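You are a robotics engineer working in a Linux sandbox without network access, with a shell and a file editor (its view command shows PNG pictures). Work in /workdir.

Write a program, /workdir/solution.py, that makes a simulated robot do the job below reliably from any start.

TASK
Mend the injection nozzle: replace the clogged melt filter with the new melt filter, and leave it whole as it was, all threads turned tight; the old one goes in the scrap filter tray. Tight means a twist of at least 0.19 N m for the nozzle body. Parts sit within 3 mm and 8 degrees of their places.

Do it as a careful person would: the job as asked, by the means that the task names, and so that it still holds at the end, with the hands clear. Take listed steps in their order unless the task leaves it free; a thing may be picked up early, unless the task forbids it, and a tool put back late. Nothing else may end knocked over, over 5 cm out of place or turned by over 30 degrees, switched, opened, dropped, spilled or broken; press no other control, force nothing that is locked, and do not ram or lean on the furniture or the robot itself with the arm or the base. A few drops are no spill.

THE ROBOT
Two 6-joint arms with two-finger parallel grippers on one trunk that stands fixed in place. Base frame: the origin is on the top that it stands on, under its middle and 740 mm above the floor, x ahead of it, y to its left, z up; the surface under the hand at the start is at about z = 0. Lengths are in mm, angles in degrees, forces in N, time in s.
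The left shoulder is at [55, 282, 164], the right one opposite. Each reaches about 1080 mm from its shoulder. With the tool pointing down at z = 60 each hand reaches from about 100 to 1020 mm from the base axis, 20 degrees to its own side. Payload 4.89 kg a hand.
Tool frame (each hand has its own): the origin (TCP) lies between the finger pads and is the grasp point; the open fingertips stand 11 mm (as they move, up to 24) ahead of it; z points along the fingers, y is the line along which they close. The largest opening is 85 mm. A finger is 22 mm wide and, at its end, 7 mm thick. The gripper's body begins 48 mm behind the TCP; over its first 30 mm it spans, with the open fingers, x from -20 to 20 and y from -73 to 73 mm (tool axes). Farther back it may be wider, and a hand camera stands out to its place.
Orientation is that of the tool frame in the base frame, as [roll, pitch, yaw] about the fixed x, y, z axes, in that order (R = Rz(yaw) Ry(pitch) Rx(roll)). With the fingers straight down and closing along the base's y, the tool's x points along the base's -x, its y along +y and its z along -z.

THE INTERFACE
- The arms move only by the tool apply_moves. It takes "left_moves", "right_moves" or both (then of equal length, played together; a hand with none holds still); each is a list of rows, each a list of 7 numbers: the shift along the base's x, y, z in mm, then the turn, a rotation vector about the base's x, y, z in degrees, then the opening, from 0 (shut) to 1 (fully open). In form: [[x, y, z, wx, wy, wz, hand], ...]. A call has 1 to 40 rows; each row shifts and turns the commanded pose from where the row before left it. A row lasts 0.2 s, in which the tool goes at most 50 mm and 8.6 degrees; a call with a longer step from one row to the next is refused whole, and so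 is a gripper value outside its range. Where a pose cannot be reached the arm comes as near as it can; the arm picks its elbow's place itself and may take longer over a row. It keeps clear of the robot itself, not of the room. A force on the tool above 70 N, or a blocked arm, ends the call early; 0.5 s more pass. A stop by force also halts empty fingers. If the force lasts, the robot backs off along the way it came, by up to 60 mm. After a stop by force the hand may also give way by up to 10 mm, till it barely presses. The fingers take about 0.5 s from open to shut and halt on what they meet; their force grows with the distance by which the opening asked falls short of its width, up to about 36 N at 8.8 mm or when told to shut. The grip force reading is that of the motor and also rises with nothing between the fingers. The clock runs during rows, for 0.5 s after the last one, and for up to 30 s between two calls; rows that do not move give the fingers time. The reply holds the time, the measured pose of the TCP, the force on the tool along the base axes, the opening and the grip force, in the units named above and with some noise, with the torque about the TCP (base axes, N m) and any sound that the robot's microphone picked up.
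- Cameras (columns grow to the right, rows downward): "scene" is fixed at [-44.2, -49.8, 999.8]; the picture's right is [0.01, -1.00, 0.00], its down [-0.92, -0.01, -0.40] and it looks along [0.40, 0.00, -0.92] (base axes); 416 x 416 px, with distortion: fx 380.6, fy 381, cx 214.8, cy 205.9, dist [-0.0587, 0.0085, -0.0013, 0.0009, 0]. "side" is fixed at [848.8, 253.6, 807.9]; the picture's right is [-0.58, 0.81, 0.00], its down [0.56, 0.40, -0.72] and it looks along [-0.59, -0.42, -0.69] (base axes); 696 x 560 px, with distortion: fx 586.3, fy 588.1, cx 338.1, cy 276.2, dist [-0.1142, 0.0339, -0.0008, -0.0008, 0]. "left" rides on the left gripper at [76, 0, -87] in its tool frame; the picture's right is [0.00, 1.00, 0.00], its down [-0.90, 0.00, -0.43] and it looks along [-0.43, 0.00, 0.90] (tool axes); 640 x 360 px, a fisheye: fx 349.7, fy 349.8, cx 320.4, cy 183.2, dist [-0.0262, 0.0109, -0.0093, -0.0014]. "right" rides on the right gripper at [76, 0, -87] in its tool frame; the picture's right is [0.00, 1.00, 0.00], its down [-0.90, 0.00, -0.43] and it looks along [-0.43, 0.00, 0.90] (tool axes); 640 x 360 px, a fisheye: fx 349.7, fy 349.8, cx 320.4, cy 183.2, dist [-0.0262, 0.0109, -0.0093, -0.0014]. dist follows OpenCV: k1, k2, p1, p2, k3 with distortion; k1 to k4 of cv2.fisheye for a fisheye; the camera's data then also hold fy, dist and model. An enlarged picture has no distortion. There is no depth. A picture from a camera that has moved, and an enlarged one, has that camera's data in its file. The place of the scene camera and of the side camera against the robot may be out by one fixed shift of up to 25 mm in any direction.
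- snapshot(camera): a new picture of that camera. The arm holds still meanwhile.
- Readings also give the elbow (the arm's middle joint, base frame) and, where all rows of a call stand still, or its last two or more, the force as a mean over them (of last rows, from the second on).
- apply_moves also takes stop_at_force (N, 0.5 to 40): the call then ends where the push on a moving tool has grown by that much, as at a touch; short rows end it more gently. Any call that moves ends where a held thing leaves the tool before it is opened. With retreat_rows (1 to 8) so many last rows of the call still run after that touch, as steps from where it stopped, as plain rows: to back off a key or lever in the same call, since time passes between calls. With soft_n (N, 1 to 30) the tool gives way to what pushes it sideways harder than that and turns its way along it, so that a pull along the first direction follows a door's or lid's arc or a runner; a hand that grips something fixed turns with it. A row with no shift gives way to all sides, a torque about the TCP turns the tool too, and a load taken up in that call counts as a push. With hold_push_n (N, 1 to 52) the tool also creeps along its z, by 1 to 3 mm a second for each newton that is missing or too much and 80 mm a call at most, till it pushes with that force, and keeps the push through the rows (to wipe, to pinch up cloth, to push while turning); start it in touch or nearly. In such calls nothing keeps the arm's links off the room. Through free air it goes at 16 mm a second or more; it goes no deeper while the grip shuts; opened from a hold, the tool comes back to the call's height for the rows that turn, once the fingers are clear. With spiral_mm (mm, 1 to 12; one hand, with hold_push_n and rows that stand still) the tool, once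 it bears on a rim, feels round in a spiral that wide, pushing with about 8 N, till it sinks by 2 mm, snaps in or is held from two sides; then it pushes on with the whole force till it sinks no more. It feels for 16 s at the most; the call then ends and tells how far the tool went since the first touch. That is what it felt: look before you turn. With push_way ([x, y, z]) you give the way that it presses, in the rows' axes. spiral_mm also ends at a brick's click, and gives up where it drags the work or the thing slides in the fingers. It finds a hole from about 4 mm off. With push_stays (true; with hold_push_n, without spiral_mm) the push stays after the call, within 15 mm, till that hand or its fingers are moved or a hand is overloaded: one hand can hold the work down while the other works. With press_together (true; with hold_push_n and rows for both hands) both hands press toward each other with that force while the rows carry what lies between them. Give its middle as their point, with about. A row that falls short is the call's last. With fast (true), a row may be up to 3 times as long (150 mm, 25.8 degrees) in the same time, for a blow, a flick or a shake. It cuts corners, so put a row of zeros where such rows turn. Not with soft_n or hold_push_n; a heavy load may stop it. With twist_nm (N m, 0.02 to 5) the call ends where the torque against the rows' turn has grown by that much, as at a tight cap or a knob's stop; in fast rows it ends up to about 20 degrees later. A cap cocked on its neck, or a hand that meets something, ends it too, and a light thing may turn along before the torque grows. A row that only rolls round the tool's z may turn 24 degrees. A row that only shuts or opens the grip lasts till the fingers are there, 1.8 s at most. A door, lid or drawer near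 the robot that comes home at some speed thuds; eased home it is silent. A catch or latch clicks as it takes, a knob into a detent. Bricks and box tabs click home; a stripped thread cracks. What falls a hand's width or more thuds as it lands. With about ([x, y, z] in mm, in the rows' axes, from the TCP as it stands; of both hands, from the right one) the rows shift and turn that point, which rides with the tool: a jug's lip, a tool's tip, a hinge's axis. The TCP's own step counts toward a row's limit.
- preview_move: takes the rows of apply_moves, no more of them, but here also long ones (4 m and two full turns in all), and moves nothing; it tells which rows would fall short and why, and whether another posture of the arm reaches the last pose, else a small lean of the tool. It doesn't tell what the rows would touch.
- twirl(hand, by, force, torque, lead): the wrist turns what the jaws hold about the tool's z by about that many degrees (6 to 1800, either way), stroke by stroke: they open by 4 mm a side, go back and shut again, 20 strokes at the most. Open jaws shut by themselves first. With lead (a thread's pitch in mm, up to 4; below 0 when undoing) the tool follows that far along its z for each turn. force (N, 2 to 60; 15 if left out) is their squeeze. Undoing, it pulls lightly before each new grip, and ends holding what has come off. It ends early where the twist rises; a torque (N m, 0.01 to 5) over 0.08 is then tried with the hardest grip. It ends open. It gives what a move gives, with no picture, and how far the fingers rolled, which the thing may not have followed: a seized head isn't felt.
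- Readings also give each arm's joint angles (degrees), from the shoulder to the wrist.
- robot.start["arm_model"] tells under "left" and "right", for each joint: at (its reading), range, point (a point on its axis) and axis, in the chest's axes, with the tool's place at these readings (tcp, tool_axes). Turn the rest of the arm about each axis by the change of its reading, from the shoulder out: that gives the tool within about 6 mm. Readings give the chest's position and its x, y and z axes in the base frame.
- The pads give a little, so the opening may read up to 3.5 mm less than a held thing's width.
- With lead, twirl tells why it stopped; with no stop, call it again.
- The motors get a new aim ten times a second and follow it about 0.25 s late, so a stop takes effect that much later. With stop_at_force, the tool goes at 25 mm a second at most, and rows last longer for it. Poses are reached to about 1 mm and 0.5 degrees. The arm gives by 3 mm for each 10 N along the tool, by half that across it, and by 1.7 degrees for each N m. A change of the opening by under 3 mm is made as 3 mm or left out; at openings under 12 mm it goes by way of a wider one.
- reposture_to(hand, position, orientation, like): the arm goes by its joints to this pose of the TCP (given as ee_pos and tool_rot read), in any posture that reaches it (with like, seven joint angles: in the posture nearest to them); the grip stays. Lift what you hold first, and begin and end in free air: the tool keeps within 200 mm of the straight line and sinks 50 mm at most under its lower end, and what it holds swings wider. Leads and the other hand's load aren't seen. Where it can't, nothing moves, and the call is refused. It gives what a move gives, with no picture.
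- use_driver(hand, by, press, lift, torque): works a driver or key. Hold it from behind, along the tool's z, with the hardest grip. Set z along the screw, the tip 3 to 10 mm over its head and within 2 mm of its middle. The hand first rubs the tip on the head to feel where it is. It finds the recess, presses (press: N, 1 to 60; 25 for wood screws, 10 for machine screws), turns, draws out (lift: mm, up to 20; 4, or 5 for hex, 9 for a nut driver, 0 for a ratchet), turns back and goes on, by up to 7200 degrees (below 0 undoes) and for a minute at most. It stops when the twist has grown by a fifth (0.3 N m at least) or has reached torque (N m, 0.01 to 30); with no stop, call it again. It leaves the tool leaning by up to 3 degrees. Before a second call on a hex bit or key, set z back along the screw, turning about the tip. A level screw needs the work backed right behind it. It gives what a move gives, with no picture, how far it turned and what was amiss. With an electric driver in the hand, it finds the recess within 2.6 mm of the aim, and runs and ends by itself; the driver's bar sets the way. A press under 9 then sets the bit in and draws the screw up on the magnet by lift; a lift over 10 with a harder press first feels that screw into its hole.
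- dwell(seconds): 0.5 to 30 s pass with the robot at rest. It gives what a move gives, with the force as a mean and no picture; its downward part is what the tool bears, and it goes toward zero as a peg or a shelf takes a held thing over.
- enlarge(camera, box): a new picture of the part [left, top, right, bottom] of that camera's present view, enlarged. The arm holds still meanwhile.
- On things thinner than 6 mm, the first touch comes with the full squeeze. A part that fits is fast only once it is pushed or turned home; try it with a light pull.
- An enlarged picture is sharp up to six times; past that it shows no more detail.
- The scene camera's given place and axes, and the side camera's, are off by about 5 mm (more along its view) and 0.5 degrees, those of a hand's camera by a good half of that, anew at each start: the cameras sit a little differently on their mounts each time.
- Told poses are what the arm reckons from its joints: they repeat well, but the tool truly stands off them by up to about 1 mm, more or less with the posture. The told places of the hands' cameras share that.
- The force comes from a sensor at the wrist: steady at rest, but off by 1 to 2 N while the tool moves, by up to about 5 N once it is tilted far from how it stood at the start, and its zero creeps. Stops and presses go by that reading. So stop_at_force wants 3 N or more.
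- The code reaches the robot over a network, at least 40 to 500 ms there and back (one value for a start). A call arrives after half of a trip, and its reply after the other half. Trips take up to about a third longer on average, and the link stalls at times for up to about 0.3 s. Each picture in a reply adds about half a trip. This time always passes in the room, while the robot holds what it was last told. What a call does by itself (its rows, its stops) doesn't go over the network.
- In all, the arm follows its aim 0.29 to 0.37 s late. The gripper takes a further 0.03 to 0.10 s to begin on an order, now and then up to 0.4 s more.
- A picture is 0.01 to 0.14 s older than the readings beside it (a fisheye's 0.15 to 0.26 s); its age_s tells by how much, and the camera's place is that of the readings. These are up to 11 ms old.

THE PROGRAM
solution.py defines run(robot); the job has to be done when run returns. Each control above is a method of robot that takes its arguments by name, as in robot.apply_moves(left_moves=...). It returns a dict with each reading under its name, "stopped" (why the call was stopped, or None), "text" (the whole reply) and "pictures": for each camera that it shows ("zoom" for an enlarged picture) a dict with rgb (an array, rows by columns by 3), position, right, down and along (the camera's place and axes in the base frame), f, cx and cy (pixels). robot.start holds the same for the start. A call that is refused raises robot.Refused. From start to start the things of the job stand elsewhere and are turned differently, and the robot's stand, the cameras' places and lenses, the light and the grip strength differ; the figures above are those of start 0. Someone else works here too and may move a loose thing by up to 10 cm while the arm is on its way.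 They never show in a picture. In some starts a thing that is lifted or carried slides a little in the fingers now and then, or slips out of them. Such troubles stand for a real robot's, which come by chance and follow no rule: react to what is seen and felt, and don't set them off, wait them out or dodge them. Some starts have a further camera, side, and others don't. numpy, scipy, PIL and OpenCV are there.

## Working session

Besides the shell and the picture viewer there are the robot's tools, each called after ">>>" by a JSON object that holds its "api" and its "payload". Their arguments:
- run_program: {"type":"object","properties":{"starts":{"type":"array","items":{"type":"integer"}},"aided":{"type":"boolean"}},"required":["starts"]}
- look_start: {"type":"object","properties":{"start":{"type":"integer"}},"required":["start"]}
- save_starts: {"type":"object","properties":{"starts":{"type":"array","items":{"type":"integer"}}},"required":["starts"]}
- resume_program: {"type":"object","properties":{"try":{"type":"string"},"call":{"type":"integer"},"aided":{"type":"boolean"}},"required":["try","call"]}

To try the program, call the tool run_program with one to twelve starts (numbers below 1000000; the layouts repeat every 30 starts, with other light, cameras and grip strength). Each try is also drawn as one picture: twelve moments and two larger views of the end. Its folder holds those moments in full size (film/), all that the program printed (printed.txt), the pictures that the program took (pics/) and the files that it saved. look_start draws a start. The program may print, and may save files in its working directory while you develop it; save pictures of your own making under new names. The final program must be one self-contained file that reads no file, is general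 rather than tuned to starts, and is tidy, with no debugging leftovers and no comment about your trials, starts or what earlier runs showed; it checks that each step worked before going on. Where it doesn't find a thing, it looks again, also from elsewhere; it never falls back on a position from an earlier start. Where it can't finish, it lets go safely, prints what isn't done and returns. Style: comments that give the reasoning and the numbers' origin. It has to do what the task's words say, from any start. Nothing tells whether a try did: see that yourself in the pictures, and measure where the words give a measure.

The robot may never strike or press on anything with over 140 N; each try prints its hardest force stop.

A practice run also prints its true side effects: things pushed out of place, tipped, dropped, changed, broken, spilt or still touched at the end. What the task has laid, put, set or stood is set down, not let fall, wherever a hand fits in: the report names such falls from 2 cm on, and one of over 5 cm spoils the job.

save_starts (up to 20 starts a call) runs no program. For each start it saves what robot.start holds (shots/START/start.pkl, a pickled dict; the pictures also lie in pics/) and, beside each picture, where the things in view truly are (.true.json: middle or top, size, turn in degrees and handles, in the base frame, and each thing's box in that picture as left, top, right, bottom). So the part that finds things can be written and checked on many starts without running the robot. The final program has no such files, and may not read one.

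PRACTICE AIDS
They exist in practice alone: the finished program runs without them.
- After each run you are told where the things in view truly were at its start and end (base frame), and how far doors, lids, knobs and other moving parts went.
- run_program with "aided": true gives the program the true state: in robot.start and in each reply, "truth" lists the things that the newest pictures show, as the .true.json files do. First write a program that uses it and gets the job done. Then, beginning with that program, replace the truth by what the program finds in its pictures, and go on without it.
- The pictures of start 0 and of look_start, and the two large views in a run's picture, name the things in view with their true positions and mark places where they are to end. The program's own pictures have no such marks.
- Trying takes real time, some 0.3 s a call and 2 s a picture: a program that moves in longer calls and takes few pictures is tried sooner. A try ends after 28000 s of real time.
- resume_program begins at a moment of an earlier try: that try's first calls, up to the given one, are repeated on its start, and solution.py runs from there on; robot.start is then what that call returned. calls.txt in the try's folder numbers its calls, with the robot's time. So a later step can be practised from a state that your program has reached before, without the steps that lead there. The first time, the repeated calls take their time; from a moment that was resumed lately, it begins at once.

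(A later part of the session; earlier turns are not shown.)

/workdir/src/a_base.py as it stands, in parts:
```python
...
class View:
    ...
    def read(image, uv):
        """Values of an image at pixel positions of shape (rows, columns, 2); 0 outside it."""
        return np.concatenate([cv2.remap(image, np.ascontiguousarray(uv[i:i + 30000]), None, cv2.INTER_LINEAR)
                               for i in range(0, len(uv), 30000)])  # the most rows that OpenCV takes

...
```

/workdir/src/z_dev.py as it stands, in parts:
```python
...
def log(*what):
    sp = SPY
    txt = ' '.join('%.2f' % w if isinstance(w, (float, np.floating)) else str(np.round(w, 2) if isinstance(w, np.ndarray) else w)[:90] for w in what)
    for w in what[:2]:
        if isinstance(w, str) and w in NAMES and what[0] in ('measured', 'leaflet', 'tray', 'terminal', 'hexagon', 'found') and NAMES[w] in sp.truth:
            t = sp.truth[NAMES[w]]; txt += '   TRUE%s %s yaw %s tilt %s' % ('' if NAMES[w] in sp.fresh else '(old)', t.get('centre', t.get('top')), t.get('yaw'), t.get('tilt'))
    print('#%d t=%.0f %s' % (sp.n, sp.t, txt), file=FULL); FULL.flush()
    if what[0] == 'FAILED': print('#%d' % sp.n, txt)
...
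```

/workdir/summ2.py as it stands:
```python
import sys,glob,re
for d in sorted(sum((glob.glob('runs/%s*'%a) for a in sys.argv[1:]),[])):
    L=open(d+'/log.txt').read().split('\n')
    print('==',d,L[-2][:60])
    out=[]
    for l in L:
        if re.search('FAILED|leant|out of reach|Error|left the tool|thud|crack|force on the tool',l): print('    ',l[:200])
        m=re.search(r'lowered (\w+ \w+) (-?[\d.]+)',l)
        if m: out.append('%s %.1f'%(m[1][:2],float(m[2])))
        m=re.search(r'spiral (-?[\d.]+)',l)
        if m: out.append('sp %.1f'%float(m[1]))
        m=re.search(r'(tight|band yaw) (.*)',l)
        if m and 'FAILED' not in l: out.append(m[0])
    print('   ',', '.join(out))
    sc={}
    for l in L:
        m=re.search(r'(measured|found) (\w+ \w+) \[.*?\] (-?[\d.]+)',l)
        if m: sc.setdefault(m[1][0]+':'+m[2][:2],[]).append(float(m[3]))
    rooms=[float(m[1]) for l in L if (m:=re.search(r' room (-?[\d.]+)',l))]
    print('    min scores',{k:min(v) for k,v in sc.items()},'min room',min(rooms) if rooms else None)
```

>>> {"api": "run_program", "payload": {"starts": [22,23,24,25,26,27,28,29,32,38,43,44], "aided": true}}

```text
start 22: the program ran to its end; ended at 405 s after 178 calls; force stops 0; side effects: none; picture: runs/027_start22/film.png
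truly, at the start (base frame, mm): new melt filter middle [246.0, -37.0, 23.0], turned -102.0 degrees; heater band middle [297.0, -140.0, 78.0], turned -90.0 degrees; nozzle body middle [300.0, -140.0, 85.0], turned -90.0 degrees; scrap top [347.0, 127.0, 4.0], turned -75.0 degrees; nozzle leaflet middle [556.0, -81.0, 133.0], turned -93.0 degrees; scrap filter tray middle [347.0, 127.0, 13.0], turned -75.0 degrees; filter block middle [290.0, -340.0, 9.0], turned -90.0 degrees; sealing ring middle [591.0, -632.0, 8.0], turned 180.0 degrees
truly, at the end (base frame, mm): new melt filter middle [300.0, -140.0, 65.0], turned -105.0 degrees; heater band middle [297.0, -140.0, 78.0], turned -90.0 degrees; nozzle body middle [300.0, -140.0, 85.0], turned -90.0 degrees; clogged melt filter middle [347.0, 126.0, 27.0], turned -63.0 degrees; scrap top [347.0, 127.0, 4.0], turned -75.0 degrees; filter block middle [290.0, -340.0, 9.0], turned -90.0 degrees; nozzle leaflet middle [556.0, -81.0, 133.0], turned -93.0 degrees; brass bush middle [576.0, 340.0, 15.0], turned 180.0 degrees; parts bin middle [650.0, 380.0, 60.0], turned -89.0 degrees; sealing ring middle [591.0, -632.0, 8.0], turned 180.0 degrees; brass bush middle [574.0, 379.0, 15.0], turned 180.0 degrees; brass bush middle [574.0, 420.0, 15.0], turned 180.0 degrees

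start 23: the program ran to its end; ended at 361 s after 177 calls; force stops 0; side effects: none; picture: runs/027_start23/film.png
truly, at the start (base frame, mm): new melt filter middle [312.0, -108.0, 23.0], turned 135.0 degrees; heater band middle [247.0, -90.0, 78.0], turned -90.0 degrees; nozzle body middle [250.0, -90.0, 85.0], turned -90.0 degrees; scrap top [209.0, 153.0, 4.0], turned -98.0 degrees; nozzle leaflet middle [474.0, -59.0, 133.0], turned -82.0 degrees
truly, at the end (base frame, mm): new melt filter middle [250.0, -90.0, 65.0], turned 133.0 degrees; heater band middle [248.0, -90.0, 78.0], turned -89.0 degrees; nozzle body middle [250.0, -90.0, 85.0], turned -93.0 degrees; clogged melt filter middle [210.0, 152.0, 27.0], turned -69.0 degrees; scrap top [209.0, 153.0, 4.0], turned -98.0 degrees; nozzle leaflet middle [474.0, -59.0, 133.0], turned -82.0 degrees; parts bin middle [600.0, 430.0, 60.0], turned -89.0 degrees

start 24: the program ran to its end; ended at 381 s after 176 calls; force stops 0; side effects: none; picture: runs/027_start24/film.png
truly, at the start (base frame, mm): new melt filter middle [336.0, -108.0, 23.0], turned -170.0 degrees; heater band middle [247.0, -90.0, 78.0], turned -90.0 degrees; nozzle body middle [250.0, -90.0, 85.0], turned -90.0 degrees; scrap top [172.0, 103.0, 4.0], turned -64.0 degrees; nozzle leaflet middle [524.0, -218.0, 133.0], turned -92.0 degrees; parts bin middle [600.0, -610.0, 60.0], turned -89.0 degrees; sealing ring middle [602.0, -581.0, 8.0], turned 180.0 degrees; sealing ring middle [541.0, -582.0, 8.0], turned -180.0 degrees; sealing ring middle [540.0, -636.0, 8.0], turned -180.0 degrees; sealing ring middle [599.0, -638.0, 8.0], turned 180.0 degrees
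truly, at the end (base frame, mm): new melt filter middle [250.0, -90.0, 65.0], turned -175.0 degrees; heater band middle [248.0, -90.0, 78.0], turned -91.0 degrees; nozzle body middle [250.0, -90.0, 85.0], turned -88.0 degrees; clogged melt filter middle [173.0, 101.0, 27.0], turned -82.0 degrees; scrap top [172.0, 103.0, 4.0], turned -64.0 degrees; nozzle leaflet middle [524.0, -218.0, 133.0], turned -92.0 degrees; parts bin middle [600.0, -610.0, 60.0], turned -89.0 degrees; sealing ring middle [602.0, -581.0, 8.0], turned 180.0 degrees; sealing ring middle [541.0, -582.0, 8.0], turned -180.0 degrees; sealing ring middle [540.0, -636.0, 8.0], turned -180.0 degrees; sealing ring middle [599.0, -638.0, 8.0], turned 180.0 degrees; parts bin middle [600.0, 430.0, 60.0], turned -89.0 degrees; brass bush middle [526.0, 390.0, 15.0], turned -180.0 degrees; brass bush middle [524.0, 429.0, 15.0], turned -180.0 degrees

start 25: the program ran to its end; ended at 364 s after 184 calls; force stops 0; side effects: none; picture: runs/027_start25/film.png
truly, at the start (base frame, mm): new melt filter middle [222.0, -380.0, 23.0], turned 105.0 degrees; heater band middle [297.0, -140.0, 78.0], turned -90.0 degrees; nozzle body middle [300.0, -140.0, 85.0], turned -90.0 degrees; scrap top [213.0, 97.0, 4.0], turned -102.0 degrees; nozzle leaflet middle [494.0, -180.0, 133.0], turned -78.0 degrees; sealing ring middle [591.0, -632.0, 8.0], turned -180.0 degrees; parts bin middle [650.0, -660.0, 60.0], turned -89.0 degrees; sealing ring middle [590.0, -686.0, 8.0], turned -180.0 degrees; sealing ring middle [652.0, -631.0, 8.0], turned 180.0 degrees; filter block middle [290.0, -340.0, 9.0], turned -90.0 degrees; sealing ring middle [649.0, -688.0, 8.0], turned 180.0 degrees
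truly, at the end (base frame, mm): new melt filter middle [300.0, -140.0, 65.0], turned 120.0 degrees; heater band middle [297.0, -140.0, 78.0], turned -91.0 degrees; nozzle body middle [300.0, -140.0, 85.0], turned -91.0 degrees; clogged melt filter middle [216.0, 94.0, 27.0], turned -78.0 degrees; scrap top [213.0, 97.0, 4.0], turned -102.0 degrees; brass bush middle [576.0, 340.0, 15.0], turned -180.0 degrees; parts bin middle [650.0, 380.0, 60.0], turned -89.0 degrees; brass bush middle [574.0, 379.0, 15.0], turned -180.0 degrees; brass bush middle [574.0, 421.0, 15.0], turned -180.0 degrees

start 26: the program ran to its end; ended at 353 s after 175 calls; force stops 0; side effects: none; picture: runs/027_start26/film.png
truly, at the start (base frame, mm): new melt filter middle [291.0, -126.0, 23.0], turned -14.0 degrees; heater band middle [297.0, -40.0, 78.0], turned -90.0 degrees; nozzle body middle [300.0, -40.0, 85.0], turned -90.0 degrees; scrap top [165.0, 137.0, 4.0], turned -106.0 degrees; nozzle leaflet middle [488.0, -16.0, 133.0], turned -100.0 degrees; brass bush middle [576.0, 440.0, 15.0], turned 180.0 degrees; brass bush middle [574.0, 479.0, 15.0], turned 180.0 degrees; parts bin middle [650.0, 480.0, 60.0], turned -89.0 degrees; filter block middle [290.0, -240.0, 9.0], turned -90.0 degrees
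truly, at the end (base frame, mm): new melt filter middle [300.0, -40.0, 65.0], turned -9.0 degrees; heater band middle [297.0, -40.0, 78.0], turned -91.0 degrees; nozzle body middle [300.0, -40.0, 85.0], turned -90.0 degrees; clogged melt filter middle [168.0, 135.0, 27.0], turned -86.0 degrees; scrap top [165.0, 137.0, 4.0], turned -106.0 degrees; nozzle leaflet middle [488.0, -16.0, 133.0], turned -100.0 degrees; filter block middle [290.0, -240.0, 9.0], turned -90.0 degrees

start 27: the program ran to its end; ended at 377 s after 177 calls; force stops 0; side effects: none; picture: runs/027_start27/film.png
truly, at the start (base frame, mm): new melt filter middle [150.0, -122.0, 23.0], turned -4.0 degrees; heater band middle [247.0, -90.0, 78.0], turned -90.0 degrees; nozzle body middle [250.0, -90.0, 85.0], turned -90.0 degrees; scrap top [135.0, 96.0, 4.0], turned -53.0 degrees; nozzle leaflet middle [523.0, -41.0, 133.0], turned -102.0 degrees; parts bin middle [600.0, -610.0, 60.0], turned -89.0 degrees; sealing ring middle [602.0, -581.0, 8.0], turned 180.0 degrees; sealing ring middle [541.0, -582.0, 8.0], turned -180.0 degrees; sealing ring middle [599.0, -638.0, 8.0], turned 180.0 degrees; sealing ring middle [540.0, -636.0, 8.0], turned -180.0 degrees
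truly, at the end (base frame, mm): new melt filter middle [250.0, -90.0, 65.0], turned 7.0 degrees; heater band middle [248.0, -90.0, 78.0], turned -91.0 degrees; nozzle body middle [250.0, -90.0, 85.0], turned -90.0 degrees; clogged melt filter middle [136.0, 96.0, 27.0], turned -88.0 degrees; scrap top [135.0, 96.0, 4.0], turned -53.0 degrees; parts bin middle [600.0, 430.0, 60.0], turned -89.0 degrees; nozzle leaflet middle [523.0, -41.0, 133.0], turned -102.0 degrees; brass bush middle [526.0, 390.0, 15.0], turned -180.0 degrees; brass bush middle [524.0, 429.0, 15.0], turned -180.0 degrees

start 28: the program ran to its end; ended at 379 s after 177 calls; force stops 0; side effects: none; picture: runs/027_start28/film.png
truly, at the start (base frame, mm): new melt filter middle [261.0, -190.0, 23.0], turned -159.0 degrees; heater band middle [297.0, -90.0, 78.0], turned -90.0 degrees; nozzle body middle [300.0, -90.0, 85.0], turned -90.0 degrees; scrap top [250.0, 127.0, 4.0], turned -93.0 degrees; nozzle leaflet middle [476.0, -37.0, 133.0], turned -97.0 degrees; filter block middle [290.0, -290.0, 9.0], turned -90.0 degrees
truly, at the end (base frame, mm): new melt filter middle [300.0, -90.0, 65.0], turned -149.0 degrees; heater band middle [297.0, -90.0, 78.0], turned -89.0 degrees; nozzle body middle [300.0, -90.0, 85.0], turned -91.0 degrees; clogged melt filter middle [253.0, 128.0, 27.0], turned -73.0 degrees; scrap top [250.0, 127.0, 4.0], turned -93.0 degrees; nozzle leaflet middle [476.0, -37.0, 133.0], turned -97.0 degrees; filter block middle [290.0, -290.0, 9.0], turned -90.0 degrees; parts bin middle [650.0, 430.0, 60.0], turned -89.0 degrees

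start 29: the program ran to its end; ended at 372 s after 182 calls; force stops 0; side effects: none; picture: runs/027_start29/film.png
truly, at the start (base frame, mm): new melt filter middle [281.0, -237.0, 23.0], turned -164.0 degrees; heater band middle [247.0, -140.0, 78.0], turned -90.0 degrees; nozzle body middle [250.0, -140.0, 85.0], turned -90.0 degrees; scrap top [156.0, 62.0, 4.0], turned -126.0 degrees; nozzle leaflet middle [422.0, -89.0, 133.0], turned -93.0 degrees; parts bin middle [600.0, -660.0, 60.0], turned -89.0 degrees; sealing ring middle [541.0, -632.0, 8.0], turned 180.0 degrees; sealing ring middle [601.0, -631.0, 8.0], turned 180.0 degrees; sealing ring middle [539.0, -686.0, 8.0], turned 180.0 degrees; sealing ring middle [599.0, -688.0, 8.0], turned 180.0 degrees
truly, at the end (base frame, mm): new melt filter middle [250.0, -140.0, 65.0], turned -163.0 degrees; heater band middle [247.0, -141.0, 78.0], turned -91.0 degrees; nozzle body middle [250.0, -140.0, 85.0], turned -87.0 degrees; clogged melt filter middle [156.0, 59.0, 27.0], turned -85.0 degrees; scrap top [156.0, 62.0, 4.0], turned -126.0 degrees; parts bin middle [600.0, 380.0, 60.0], turned -89.0 degrees; nozzle leaflet middle [422.0, -89.0, 133.0], turned -93.0 degrees; brass bush middle [524.0, 420.0, 15.0], turned 180.0 degrees; brass bush middle [576.0, 422.0, 15.0], turned 180.0 degrees

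start 32: the program ran to its end; ended at 371 s after 202 calls; force stops 0; side effects: none; picture: runs/027_start32/film.png
truly, at the start (base frame, mm): new melt filter middle [147.0, -33.0, 23.0], turned 106.0 degrees; heater band middle [247.0, 10.0, 78.0], turned -90.0 degrees; nozzle body middle [250.0, 10.0, 85.0], turned -90.0 degrees; scrap top [163.0, 179.0, 4.0], turned -86.0 degrees; nozzle leaflet middle [452.0, 36.0, 133.0], turned -100.0 degrees; parts bin middle [600.0, 530.0, 60.0], turned -89.0 degrees; brass bush middle [526.0, 490.0, 15.0], turned 180.0 degrees; brass bush middle [524.0, 529.0, 15.0], turned 180.0 degrees; brass bush middle [576.0, 572.0, 15.0], turned 180.0 degrees; brass bush middle [524.0, 570.0, 15.0], turned 180.0 degrees
truly, at the end (base frame, mm): new melt filter middle [250.0, 10.0, 65.0], turned 121.0 degrees; heater band middle [247.0, 10.0, 78.0], turned -96.0 degrees; nozzle body middle [250.0, 10.0, 85.0], turned -97.0 degrees; clogged melt filter middle [163.0, 177.0, 27.0], turned -85.0 degrees; scrap top [163.0, 179.0, 4.0], turned -86.0 degrees; nozzle leaflet middle [452.0, 36.0, 133.0], turned -100.0 degrees
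#121 FAILED screw_on_body the nozzle body left the fingers

start 38: the program ran to its end; ended at 404 s after 179 calls; force stops 0; side effects: none; picture: runs/027_start38/film.png
truly, at the start (base frame, mm): new melt filter middle [324.0, -202.0, 23.0], turned -57.0 degrees; heater band middle [247.0, -140.0, 78.0], turned -90.0 degrees; nozzle body middle [250.0, -140.0, 85.0], turned -90.0 degrees; scrap top [171.0, 128.0, 4.0], turned -88.0 degrees; nozzle leaflet middle [541.0, -140.0, 133.0], turned -84.0 degrees; parts bin middle [600.0, -660.0, 60.0], turned -89.0 degrees; sealing ring middle [541.0, -632.0, 8.0], turned -180.0 degrees; sealing ring middle [602.0, -631.0, 8.0], turned 180.0 degrees; sealing ring middle [540.0, -686.0, 8.0], turned -180.0 degrees
truly, at the end (base frame, mm): new melt filter middle [250.0, -140.0, 65.0], turned -60.0 degrees; heater band middle [247.0, -140.0, 78.0], turned -91.0 degrees; nozzle body middle [250.0, -140.0, 85.0], turned -91.0 degrees; clogged melt filter middle [172.0, 125.0, 27.0], turned -76.0 degrees; scrap top [171.0, 128.0, 4.0], turned -88.0 degrees; nozzle leaflet middle [541.0, -140.0, 133.0], turned -84.0 degrees; parts bin middle [600.0, 380.0, 60.0], turned -89.0 degrees; brass bush middle [526.0, 340.0, 15.0], turned -180.0 degrees; brass bush middle [524.0, 379.0, 15.0], turned -180.0 degrees; brass bush middle [524.0, 421.0, 15.0], turned -180.0 degrees; brass bush middle [576.0, 422.0, 15.0], turned -180.0 degrees

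start 43: the program ran to its end; ended at 505 s after 225 calls; force stops 0; side effects: none; picture: runs/027_start43/film.png
truly, at the start (base frame, mm): new melt filter middle [949.0, 191.0, 23.0], turned 92.0 degrees; heater band middle [853.0, 190.0, 78.0], turned 90.0 degrees; nozzle body middle [850.0, 190.0, 85.0], turned 90.0 degrees; scrap top [1003.0, 43.0, 4.0], turned 110.0 degrees; nozzle leaflet middle [681.0, 102.0, 133.0], turned 84.0 degrees; brass bush middle [574.0, -290.0, 15.0], turned 0.0 degrees; parts bin middle [500.0, -330.0, 60.0], turned 91.0 degrees; brass bush middle [576.0, -329.0, 15.0], turned 0.0 degrees; brass bush middle [576.0, -371.0, 15.0], turned 0.0 degrees; brass bush middle [524.0, -372.0, 15.0], turned 0.0 degrees
truly, at the end (base frame, mm): new melt filter middle [850.0, 190.0, 65.0], turned 92.0 degrees; heater band middle [853.0, 190.0, 78.0], turned 91.0 degrees; nozzle body middle [850.0, 190.0, 85.0], turned 91.0 degrees; clogged melt filter middle [1000.0, 61.0, 27.0], turned 129.0 degrees; scrap top [1003.0, 43.0, 4.0], turned 110.0 degrees; parts bin middle [500.0, -330.0, 60.0], turned 91.0 degrees; brass bush middle [574.0, -290.0, 15.0], turned 0.0 degrees; brass bush middle [576.0, -329.0, 15.0], turned 0.0 degrees; brass bush middle [524.0, -372.0, 15.0], turned 0.0 degrees; nozzle leaflet middle [681.0, 102.0, 133.0], turned 84.0 degrees; brass bush middle [576.0, -371.0, 15.0], turned 0.0 degrees
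#175 FAILED slide_on_band the heater band is not where it was

start 44: the program ran to its end; ended at 646 s after 320 calls; force stops 0; side effects: none; picture: runs/027_start44/film.png
truly, at the start (base frame, mm): new melt filter middle [93.0, -154.0, 23.0], turned 7.0 degrees; heater band middle [197.0, 10.0, 78.0], turned -90.0 degrees; nozzle body middle [200.0, 10.0, 85.0], turned -90.0 degrees; scrap top [162.0, 212.0, 4.0], turned -85.0 degrees; nozzle leaflet middle [474.0, 15.0, 133.0], turned -70.0 degrees; parts bin middle [550.0, 530.0, 60.0], turned -89.0 degrees; brass bush middle [474.0, 529.0, 15.0], turned 180.0 degrees; parts bin middle [550.0, -510.0, 60.0], turned -89.0 degrees; sealing ring middle [551.0, -481.0, 8.0], turned 180.0 degrees; sealing ring middle [491.0, -482.0, 8.0], turned 180.0 degrees; brass bush middle [474.0, 570.0, 15.0], turned 180.0 degrees; brass bush middle [526.0, 572.0, 15.0], turned 180.0 degrees
truly, at the end (base frame, mm): new melt filter middle [200.0, 10.0, 65.0], turned 27.0 degrees; heater band middle [291.0, 25.0, 16.0], turned -74.0 degrees; nozzle body middle [200.0, 10.0, 85.0], turned -89.0 degrees; clogged melt filter middle [163.0, 190.0, 27.0], turned -71.0 degrees; scrap top [162.0, 212.0, 4.0], turned -85.0 degrees; nozzle leaflet middle [474.0, 15.0, 133.0], turned -70.0 degrees; scrap filter tray middle [162.0, 212.0, 13.0], turned -85.0 degrees; filter block middle [190.0, -190.0, 9.0], turned -90.0 degrees; parts bin middle [550.0, -510.0, 60.0], turned -89.0 degrees; sealing ring middle [489.0, -536.0, 8.0], turned 180.0 degrees
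#172 FAILED slide_on_band the heater band is not where it was
#193 FAILED slide_on_band the heater band is not where it was
#214 FAILED slide_on_band the heater band is not where it was
#235 FAILED slide_on_band the heater band is not where it was
#256 FAILED slide_on_band the heater band is not where it was
#277 FAILED slide_on_band the heater band is not where it was
#298 FAILED slide_on_band the heater band is not where it was
#319 FAILED slide_on_band the heater band is not where it was
Stopped because the heater band is not where it was. Not done: put the heater band back; take the hands clear.
```

```bash
cd /workdir && python3 summ2.py 027 | cut -c1-200; grep -h END runs/027*/log.txt
```

```text
== runs/027_start22 END calls 178 t=405 real 502 cpu 21 MB 300
    he -0.3, no 0.4, cl -0.0, ne -0.3, no 10.0, sp 0.6, tight 0.33, he 0.5, band yaw 180.00 180.00
    min scores {'f:ne': 0.49, 'm:he': 0.51, 'm:no': 0.67, 'm:cl': 0.55, 'm:ne': 0.53} min room 9.04
== runs/027_start23 END calls 177 t=361 real 510 cpu 26 MB 300
    he -0.1, no 3.0, cl 0.0, ne 13.8, sp 0.1, no 11.3, sp 0.8, tight 0.36, he 0.3, band yaw 182.00 180.00
    min scores {'f:ne': 0.48, 'm:he': 0.46, 'm:no': 0.65, 'm:cl': 0.51, 'm:ne': 0.48} min room 8.94
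== runs/027_start24 END calls 176 t=381 real 525 cpu 21 MB 299
    he -0.1, no -0.6, cl -0.0, ne 14.7, sp -0.2, no 11.2, sp 0.2, tight 0.33, he 42.5, sp 0.3, band yaw 179.00 181.00
    min scores {'f:ne': 0.33, 'm:he': 0.46, 'm:no': 0.65, 'm:cl': 0.5, 'm:ne': 0.5} min room 9.04
== runs/027_start25 END calls 184 t=364 real 498 cpu 23 MB 300
    he 0.2, no 0.8, cl 0.1, ne 14.0, sp 0.3, no 0.3, tight 0.35, he -0.0, band yaw 179.00 179.00
    min scores {'f:ne': 0.51, 'm:he': 0.49, 'm:no': 0.68, 'm:cl': 0.49, 'm:ne': 0.56} min room 8.93
== runs/027_start26 END calls 175 t=353 real 476 cpu 25 MB 299
    he -0.2, no -0.3, cl -0.0, ne 0.1, no 9.9, sp 0.4, tight 0.36, he 43.2, sp 0.2, band yaw 179.00 179.00
    min scores {'f:ne': 0.46, 'm:he': 0.49, 'm:no': 0.66, 'm:cl': 0.52, 'm:ne': 0.51} min room 9.08
== runs/027_start27 END calls 177 t=377 real 508 cpu 21 MB 300
    he -0.1, no 0.1, cl -0.1, ne 13.9, sp -0.2, no 9.7, sp 0.3, tight 0.30, he 0.6, band yaw 179.00 179.00
    min scores {'f:ne': 0.46, 'm:he': 0.48, 'm:no': 0.66, 'm:cl': 0.51, 'm:ne': 0.53} min room 8.96
== runs/027_start28 END calls 177 t=379 real 489 cpu 20 MB 300
    he -0.1, no 0.0, cl 0.2, ne -0.2, no 10.0, sp 0.3, tight 0.35, he 0.2, band yaw 180.00 180.00
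    min scores {'f:ne': 0.47, 'm:he': 0.46, 'm:no': 0.68, 'm:cl': 0.51, 'm:ne': 0.52} min room 9.04
== runs/027_start29 END calls 182 t=372 real 486 cpu 22 MB 303
    he 0.0, no 0.1, cl 0.3, ne 0.0, no 9.6, sp 0.4, tight 0.31, he 0.3, band yaw 180.00 180.00
    min scores {'f:ne': 0.49, 'm:he': 0.49, 'm:no': 0.66, 'm:cl': 0.51, 'm:ne': 0.48} min room 8.74
== runs/027_start32 END calls 202 t=371 real 504 cpu 23 MB 300
        #121 STOP stopped in row 5 (left hand): the held thing left the tool; the commanded pose is now the measured one
     #121 t=213 FAILED screw_on_body the nozzle body left the fingers
    he 0.2, no 0.6, cl 14.3, ne 0.2, no 9.5, sp -0.7, tight 0.33, he 0.2, band yaw 176.00 180.00
    min scores {'f:ne': 0.46, 'm:he': 0.47, 'm:no': 0.65, 'm:cl': 0.51, 'm:ne': 0.53, 'f:no': 0.64} min room 8.89
== runs/027_start38 END calls 179 t=404 real 501 cpu 26 MB 303
    he -0.3, no 1.5, cl 0.1, ne 0.0, no 0.7, tight 0.35, he 0.2, band yaw 179.00 180.00
    min scores {'f:ne': 0.42, 'm:he': 0.5, 'm:no': 0.67, 'm:cl': 0.55, 'm:ne': 0.51} min room 8.63
== runs/027_start43 END calls 225 t=505 real 653 cpu 39 MB 300
     #175 t=398 FAILED slide_on_band the heater band is not where it was
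    he -0.0, no 0.6, cl 0.2, ne 13.4, sp -0.0, no 10.0, sp 0.5, tight 0.34, he -0.0, he -0.2, band yaw 3.00 1.00
    min scores {'f:ne': 0.59, 'm:he': 0.51, 'm:no': 0.65, 'm:cl': 0.56, 'm:ne': 0.57, 'f:he': 0.65} min room -12.85
== runs/027_start44 END calls 320 t=646 real 771 cpu 41 MB 299
     #172 t=370 FAILED slide_on_band the heater band is not where it was
     #193 t=409 FAILED slide_on_band the heater band is not where it was
     #214 t=447 FAILED slide_on_band the heater band is not where it was
     #235 t=487 FAILED slide_on_band the heater band is not where it was
     #256 t=526 FAILED slide_on_band the heater band is not where it was
     #277 t=565 FAILED slide_on_band the heater band is not where it was
     #298 t=604 FAILED slide_on_band the heater band is not where it was
     #319 t=643 FAILED slide_on_band the heater band is not where it was
    he -0.1, no 1.2, cl 0.1, ne 0.2, no 0.8, tight 0.34
    min scores {'f:ne': 0.47, 'm:he': 0.43, 'm:no': 0.66, 'm:cl': 0.48, 'm:ne': 0.48, 'f:he': 0.49} min room 9.04
END calls 178 t=405 real 502 cpu 21 MB 300
END calls 177 t=361 real 510 cpu 26 MB 300
END calls 176 t=381 real 525 cpu 21 MB 299
END calls 184 t=364 real 498 cpu 23 MB 300
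END calls 175 t=353 real 476 cpu 25 MB 299
END calls 177 t=377 real 508 cpu 21 MB 300
END calls 177 t=379 real 489 cpu 20 MB 300
END calls 182 t=372 real 486 cpu 22 MB 303
END calls 202 t=371 real 504 cpu 23 MB 300
END calls 179 t=404 real 501 cpu 26 MB 303
END calls 225 t=505 real 653 cpu 39 MB 300
END calls 320 t=646 real 771 cpu 41 MB 299
```

```bash
cd /workdir && sed -n '/STEP slide/,$p' runs/027_start44/log.txt | head -32 | cut -c1-190; echo; sed -n '/STEP slide/,$p' runs/027_start43/log.txt | cut -c1-190; echo; sed -n '/STEP slide/,$p' runs/027_start32/log.txt | cut -c1-190; grep "hexagon\|terminal" runs/027_start32/log.txt | cut -c1-150
```

```text
#163 t=352 STEP slide_on_band
#164 t=354 travel left [318.9 -49.8 102.   12.    0. ] room 12.00 need 11.00 tries 0 wait 0 start 12.00
#167 t=358 measured heater band [319.1 -49.9   0. ] 0.43 off [ 0.1 -0.1  0. ] sight [0.5 0.1]   TRUE [318.0, -50.0, 16.0] yaw -78.0 tilt 0
#167 t=358 terminal 192.00 0.82 was 192.00   TRUE [318.0, -50.0, 16.0] yaw -78.0 tilt 0
#170 t=365 took heater band 0.00 [ 0.2  0.1  0.4 -0.2  0.2] [-0.1  0.   0. ]
#172 t=370 FAILED slide_on_band the heater band is not where it was
#173 t=372 travel left [ 319.1  -49.9  220.  -136.7    0. ] room 12.00 need 11.00 tries 0 wait 0 start 12.00
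#176 t=378 candidate [292.1  25.1  16.    0.   90.    0.6]
#176 t=378 travel left [ 292.1   25.1  156.  -132.6    0. ] room 12.00 need 11.00 tries 0 wait 0 start 12.00
#179 t=381 travel left [292.1  25.1 156.   17.4   0. ] room 12.00 need 11.00 tries 0 wait 0 start 12.00
#182 t=387 found heater band [292.5  25.3  14.1   0.   90. ] 0.49   TRUE [291.0, 25.0, 16.0] yaw -74.0 tilt 0
#182 t=387 travel left [292.5  25.3 142.  -87.5   0. ] room 12.00 need 11.00 tries 0 wait 0 start 12.00
#185 t=394 terminal 193.00 0.65   TRUE [291.0, 25.0, 16.0] yaw -74.0 tilt 0
#186 t=396 travel left [292.5  25.3 102.   13.    0. ] room 12.00 need 11.00 tries 0 wait 0 start 12.00
#189 t=400 measured heater band [291.7  24.9   0. ] 0.46 off [-0.8 -0.4  0. ] sight [0.5 0.1]   TRUE [291.0, 25.0, 16.0] yaw -74.0 tilt 0
#189 t=400 terminal 195.00 0.78 was 193.00   TRUE [291.0, 25.0, 16.0] yaw -74.0 tilt 0
#193 t=409 FAILED slide_on_band the heater band is not where it was
#194 t=411 travel left [ 291.7   24.9  220.  -132.6    0. ] room 12.00 need 11.00 tries 0 wait 0 start 12.00
#197 t=417 candidate [291.7  24.9  16.    0.   90.    0.6]
#197 t=417 travel left [ 291.7   24.9  156.  -132.6    0. ] room 12.00 need 11.00 tries 0 wait 0 start 12.00
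#200 t=419 travel left [291.7  24.9 156.   17.4   0. ] room 12.00 need 11.00 tries 0 wait 0 start 12.00
#203 t=425 found heater band [292.3  24.9  14.9   0.   90. ] 0.51   TRUE [291.0, 25.0, 16.0] yaw -74.0 tilt 0
#203 t=425 travel left [292.3  24.9 142.  -87.5   0. ] room 12.00 need 11.00 tries 0 wait 0 start 12.00
#206 t=432 terminal 194.00 0.78   TRUE [291.0, 25.0, 16.0] yaw -74.0 tilt 0
#207 t=434 travel left [292.3  24.9 102.   14.    0. ] room 12.00 need 11.00 tries 0 wait 0 start 12.00
#210 t=439 measured heater band [292.2  24.9   0. ] 0.49 off [-0.1  0.   0. ] sight [0.5 0.1]   TRUE [291.0, 25.0, 16.0] yaw -74.0 tilt 0
#210 t=439 terminal 196.00 0.72 was 194.00   TRUE [291.0, 25.0, 16.0] yaw -74.0 tilt 0
#214 t=447 FAILED slide_on_band the heater band is not where it was
#215 t=450 travel left [ 292.2   24.9  220.  -132.6    0. ] room 12.00 need 11.00 tries 0 wait 0 start 12.00
#218 t=455 candidate [292.2  24.9  16.    0.   90.    0.6]
#218 t=455 travel left [ 292.2   24.9  156.  -132.6    0. ] room 12.00 need 11.00 tries 0 wait 0 start 12.00
#221 t=458 travel left [292.2  24.9 156.   17.4   0. ] room 12.00 need 11.00 tries 0 wait 0 start 12.00

#164 t=377 STEP slide_on_band
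#165 t=379 travel left [ 925.3  311.7  102.  -148.     0. ] room 12.00 need 11.00 tries 0 wait 0 start 12.00
#168 t=384 measured heater band [925.3 311.6   0. ] 0.51 off [ 0.  -0.1  0. ] sight [-0.4 -0.3]   TRUE [927.0, 311.0, 16.0] yaw 101.0 tilt 0
#168 t=384 terminal 12.00 0.84 was 12.00   TRUE [927.0, 311.0, 16.0] yaw 101.0 tilt 0
#173 t=394 took heater band 0.00 [-0.5 -0.1 -0.6  0.2 -0.3] [-0.3 -0.3  0.3]
#175 t=398 FAILED slide_on_band the heater band is not where it was
#176 t=401 travel left [914.4 348.2 216.7 106.7  10. ] room 12.00 need 11.00 tries 54 wait 0 start 12.00
#179 t=410 candidate [973.3 263.6  16.    0.   90.    0.6]
#179 t=410 travel left [956.6 281.2 153.9 133.6  10. ] room 12.00 need 11.00 tries 0 wait 0 start 12.00
#182 t=413 travel left [ 952.   252.   153.9 -151.4   10. ] room 1.46 need 11.00 tries 349 wait 0 start 12.00
#186 t=428 found heater band [970.8 264.   12.5   0.   90. ] 0.65   TRUE [974.0, 264.0, 16.0] yaw 102.0 tilt 0
#186 t=428 travel left [ 954.1  254.9  140.3 -151.4   10. ] room 12.00 need 11.00 tries 0 wait 0 start 12.00
#189 t=433 terminal 13.00 0.72   TRUE [974.0, 264.0, 16.0] yaw 102.0 tilt 0
#190 t=435 travel left [ 959.3  257.7  100.8 -151.4   10. ] room 12.00 need 11.00 tries 0 wait 0 start 12.00
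#193 t=437 measured heater band [972.2 264.3   0. ] 0.54 off [1.4 0.2 0. ] sight [-0.2 -0.1]   TRUE [974.0, 264.0, 16.0] yaw 102.0 tilt 0
#193 t=437 terminal 13.00 0.85 was 13.00   TRUE [974.0, 264.0, 16.0] yaw 102.0 tilt 0
#197 t=446 took heater band 41.60 [ 0.1 -0.2 -0.6 -0.  -0.1] [-0.2  0.1  0.8]
#198 t=448 lifted heater band [-0.1 -0.3 -0.3] 41.60 None
#198 t=448 parking heater band [ 925.6  311.1   26.4 -148.3    9.9]
#198 t=448 travel left [ 925.6  311.1   40.4 -148.3    9.9] room 12.00 need 11.00 tries 0 wait 0 start 12.00
#202 t=457 lowered heater band -0.00 [ 925.8  311.5   25.4 -148.4    9.9] [-0.3 -0.1  1. ] 41.60 True
#205 t=462 measured heater band [925.4 311.5   0. ] 0.55 off [-0.4  0.   0. ] sight [-0.3 -0.2]   TRUE [927.0, 311.0, 16.0] yaw 106.0 tilt 0
#205 t=462 terminal 17.00 0.85 was 16.02   TRUE [927.0, 311.0, 16.0] yaw 106.0 tilt 0
#206 t=463 travel left [ 925.4  311.5  102.  -143.     0. ] room 12.00 need 11.00 tries 0 wait 0 start 12.00
#209 t=466 measured heater band [925.1 311.6   0. ] 0.52 off [-0.4  0.1  0. ] sight [-0.4 -0.3]   TRUE [927.0, 311.0, 16.0] yaw 106.0 tilt 0
#209 t=466 terminal 16.00 0.82 was 17.00   TRUE [927.0, 311.0, 16.0] yaw 106.0 tilt 0
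#212 t=473 took heater band 42.40 [-0.4 -0.2 -0.4  0.1 -0.1] [-0.3  0.2  0.8]
#213 t=475 lifted heater band [-0.1 -0.5 -0.6] 42.40 None
#213 t=475 travel left [ 850.2  190.9  169.6 -157.9   -0.1] room 12.00 need 11.00 tries 19 wait 0 start 12.00
#218 t=488 lowered heater band -0.20 [ 850.9  190.8   87.4 -157.6    0. ] [ 0.  -0.4  1.3] 42.40 True
#221 t=493 measured heater band [850.  191.1  62. ] 0.57 off [-0.6  0.   0. ] sight [-0.4 -0.1]   TRUE [853.0, 190.0, 78.0] yaw 91.0 tilt 0
#221 t=493 terminal 3.00 0.97 was 1.30   TRUE [853.0, 190.0, 78.0] yaw 91.0 tilt 0
#221 t=493 band yaw 3.00 1.00
#221 t=493 STEP stand_clear
#221 t=493 travel left [530. 286. 440.  -0.   0.] room 12.00 need 11.00 tries 0 wait 0 start 12.00
#223 t=499 travel right [ 530. -286.  440.    0.    0.] room 12.00 need 11.00 tries 0 wait 0 start 12.00
END calls 225 t=505 real 653 cpu 39 MB 300

#182 t=337 STEP slide_on_band
#183 t=338 travel left [264.9 144.8 102.   15.    0. ] room 12.00 need 11.00 tries 2 wait 0 start 12.00
#186 t=342 measured heater band [265.  144.8   0. ] 0.48 off [0.1 0.  0. ] sight [0.5 0.1]   TRUE [262.0, 144.0, 16.0] yaw -76.0 tilt 0
#186 t=342 terminal 195.00 0.79 was 195.00   TRUE [262.0, 144.0, 16.0] yaw -76.0 tilt 0
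#191 t=350 took heater band 42.70 [ 0.2 -0.6  0.3  0.  -0. ] [ 0.   0.  -0.5]
#192 t=351 lifted heater band [-0.6 -0.8 -2.2] 42.70 None
#192 t=351 travel left [249.8   9.8 170.3   0.   -0. ] room 12.00 need 11.00 tries 13 wait 0 start 12.00
#197 t=363 lowered heater band 0.20 [250.2   9.4  88.5   0.2  -0.3] [-0.4 -0.3 -0.1] 42.70 True
#200 t=367 measured heater band [249.9  10.2  62. ] 0.56 off [0.1 0.4 0. ] sight [0.4 0. ]   TRUE [247.0, 10.0, 78.0] yaw -96.0 tilt 0
#200 t=367 terminal 176.00 0.81 was 180.20   TRUE [247.0, 10.0, 78.0] yaw -96.0 tilt 0
#200 t=367 band yaw 176.00 180.00
#200 t=367 STEP stand_clear
#200 t=367 travel left [530. 286. 440.  -0.   0.] room 12.00 need 11.00 tries 0 wait 0 start 12.00
END calls 202 t=371 real 504 cpu 23 MB 300
#21 t=29 terminal 180.00 0.50   TRUE [247.0, 10.0, 78.0] yaw -90.0 tilt 0
#31 t=46 terminal 181.00 0.82 was 180.00   TRUE [247.0, 10.0, 78.0] yaw -90.0 tilt 0
#44 t=75 terminal 195.00 0.81 was 195.20   TRUE [262.0, 144.0, 16.0] yaw -76.0 tilt 0
#48 t=83 hexagon 59.50 0.54 was 0.00   TRUE [250.0, 10.0, 85.0] yaw -90.0 tilt 0
#77 t=152 hexagon 22.00 0.54 was 27.90   TRUE [55.0, 130.0, 45.0] yaw -68.0 tilt 0
#114 t=202 hexagon 21.50 0.53 was 22.00   TRUE [55.0, 130.0, 45.0] yaw -68.0 tilt 0
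#136 t=234 hexagon 30.00 0.52 was 21.50   TRUE [58.0, 141.0, 45.0] yaw -61.0 tilt 0
#150 t=261 hexagon 51.00 0.61 was 53.80   TRUE [250.0, 10.0, 91.0] yaw -100.0 tilt 0
#154 t=267 hexagon 51.50 0.55 was 51.00   TRUE [250.0, 10.0, 91.0] yaw -100.0 tilt 0
#182 t=337 hexagon 55.50 0.56 was 54.60   TRUE [250.0, 10.0, 85.0] yaw -97.0 tilt 0
#186 t=342 terminal 195.00 0.79 was 195.00   TRUE [262.0, 144.0, 16.0] yaw -76.0 tilt 0
#200 t=367 terminal 176.00 0.81 was 180.20   TRUE [247.0, 10.0, 78.0] yaw -96.0 tilt 0
```

```bash
cd /workdir && python3 - <<'E'
import glob,re,numpy as np
rows=[]
for f in sorted(glob.glob('runs/02[057]_start*/log.txt')):
    T=[(float(m[1]),float(m[2]),float(m[3])) for m in re.finditer(r'terminal (\S+) (\S+).*?TRUE.*?yaw (\S+)',open(f).read())]
    if len(T)<4: continue
    e=[((a-90-y+180)%360-180) for a,s,y in T]; e=[(x+90)%180-90 for x in e]
    rows.append((e[0],e[1],e[-1],T[-1][2]-T[0][2]))
R=np.array(rows); print(R.T); print(R.mean(0),R.std(0),(R[:,2]-R[:,0]).std(),(R[:,2]-R[:,1]).std())
E
grep -B2 -A3 "room -12" runs/027_start43/log.txt | cut -c1-170; sed -n 1,16p runs/027_start24/log.txt | cut -c1-170
```

```text
[[-1. -1.  1. -1. -1. -1.  0.  2.  0.  0. -3.  1.  1.  0. -1. -1.  0.  0.
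   1.  0.  0.  1. -1. -1. -1.  0.  0.  0.  0.  1.  1.]
 [-1.  0.  1.  0. -1.  0.  0.  2.  0.  1.  0.  1.  0.  0. -1.  0.  0.  1.
   1.  0.  0.  1. -1.  0.  0. -1.  0.  1. -1.  2.  0.]
 [-1.  0.  1. -1.  0.  0.  0.  1. -1. -3.  1.  1.  1.  0.  0.  0.  0.  1.
   1.  0.  1.  0.  0.  0.  0. -1.  1.  2.  0.  2.  0.]
 [ 0. -1.  2. -2. -1. -3.  0.  2.  1.  2. -1.  2.  0.  0.  0.  0.  0.  0.
   1.  0.  1. -1. -1. -1. -1.  1. -1. -6. -1.  1. 16.]]
[-0.12903226  0.16129032  0.19354839  0.29032258] [0.97523977 0.80709652 0.96451073 3.27447162] 1.174654287486008 0.9666660686304319
#89 t=205 tray [1003.1   43.6  108.8] 0.41 known [1005.6   46.1  108.8] 0.29   TRUE [1003.0, 43.0, 4.0] yaw 110.0 tilt None
#89 t=205 tray [1003.1   43.6  108.8] 0.41   TRUE [1003.0, 43.0, 4.0] yaw 110.0 tilt None
#89 t=205 travel left [939.8  82.6 206.7 -29.  -20. ] room -12.85 need 11.00 tries 356 wait 0 start 12.00
#89 t=205 travel right [ 933.3  -36.8  190.5 -131.1   30. ] room 12.00 need 11.00 tries 0 wait 0 start 12.00
#92 t=215 tray [1005.6   43.6  108.8] 0.81   TRUE [1003.0, 43.0, 4.0] yaw 110.0 tilt None
#92 t=215 travel left [999.1  62.5  92.  106.8  49.7] room 12.00 need 11.00 tries 0 wait 0 start 12.00
#0 t=0 STEP find_things
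#0 t=0 travel left [269.5 -79.5 300.   67.1   0. ] room 9.04 need 8.04 tries 0 wait 0 start 12.00
#4 t=4 travel left [269.5 -79.5 300.  -52.9   0. ] room 9.04 need 8.04 tries 0 wait 0 start 9.53
#8 t=9 travel left [ 269.5  -79.5  300.  -172.9    0. ] room 9.04 need 8.04 tries 0 wait 0 start 9.34
#12 t=15 leaflet [ 529.5 -217.   266.2] 0.94   TRUE [524.0, -218.0, 133.0] yaw -92.0 tilt 0
#12 t=15 travel left [ 249.5  -89.5  195.  -175.3    0. ] room 12.00 need 11.00 tries 0 wait 0 start 12.00
#15 t=20 travel left [249.5 -89.5 195.  -55.3   0. ] room 12.00 need 11.00 tries 0 wait 0 start 12.00
#18 t=25 travel left [249.5 -89.5 195.   64.7   0. ] room 12.00 need 11.00 tries 0 wait 0 start 12.00
#21 t=30 calibrated left [-1.4 -1.6  1.9  0.2  0.  -0.5] [250.1 -91.2  90.4] 0.18
#21 t=30 terminal 181.00 0.41   TRUE [247.0, -90.0, 78.0] yaw -90.0 tilt 0
#21 t=30 tray [172.6 101.3 116.2] 0.78   TRUE [172.0, 103.0, 4.0] yaw -64.0 tilt None
#21 t=30 candidate [ 334.1 -109.2   23.     0.    90.     0.4]
#21 t=30 travel left [ 334.1 -109.2  163.    70.4    0. ] room 12.00 need 11.00 tries 0 wait 0 start 12.00
#24 t=37 travel left [ 334.1 -109.2  163.   -79.6    0. ] room 12.00 need 11.00 tries 0 wait 0 start 12.00
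#27 t=43 found new filter [ 335.2 -109.3   21.1    0.    90. ] 0.33   TRUE [336.0, -108.0, 23.0] yaw -170.0 tilt 0
#27 t=43 STEP take_off_band
```

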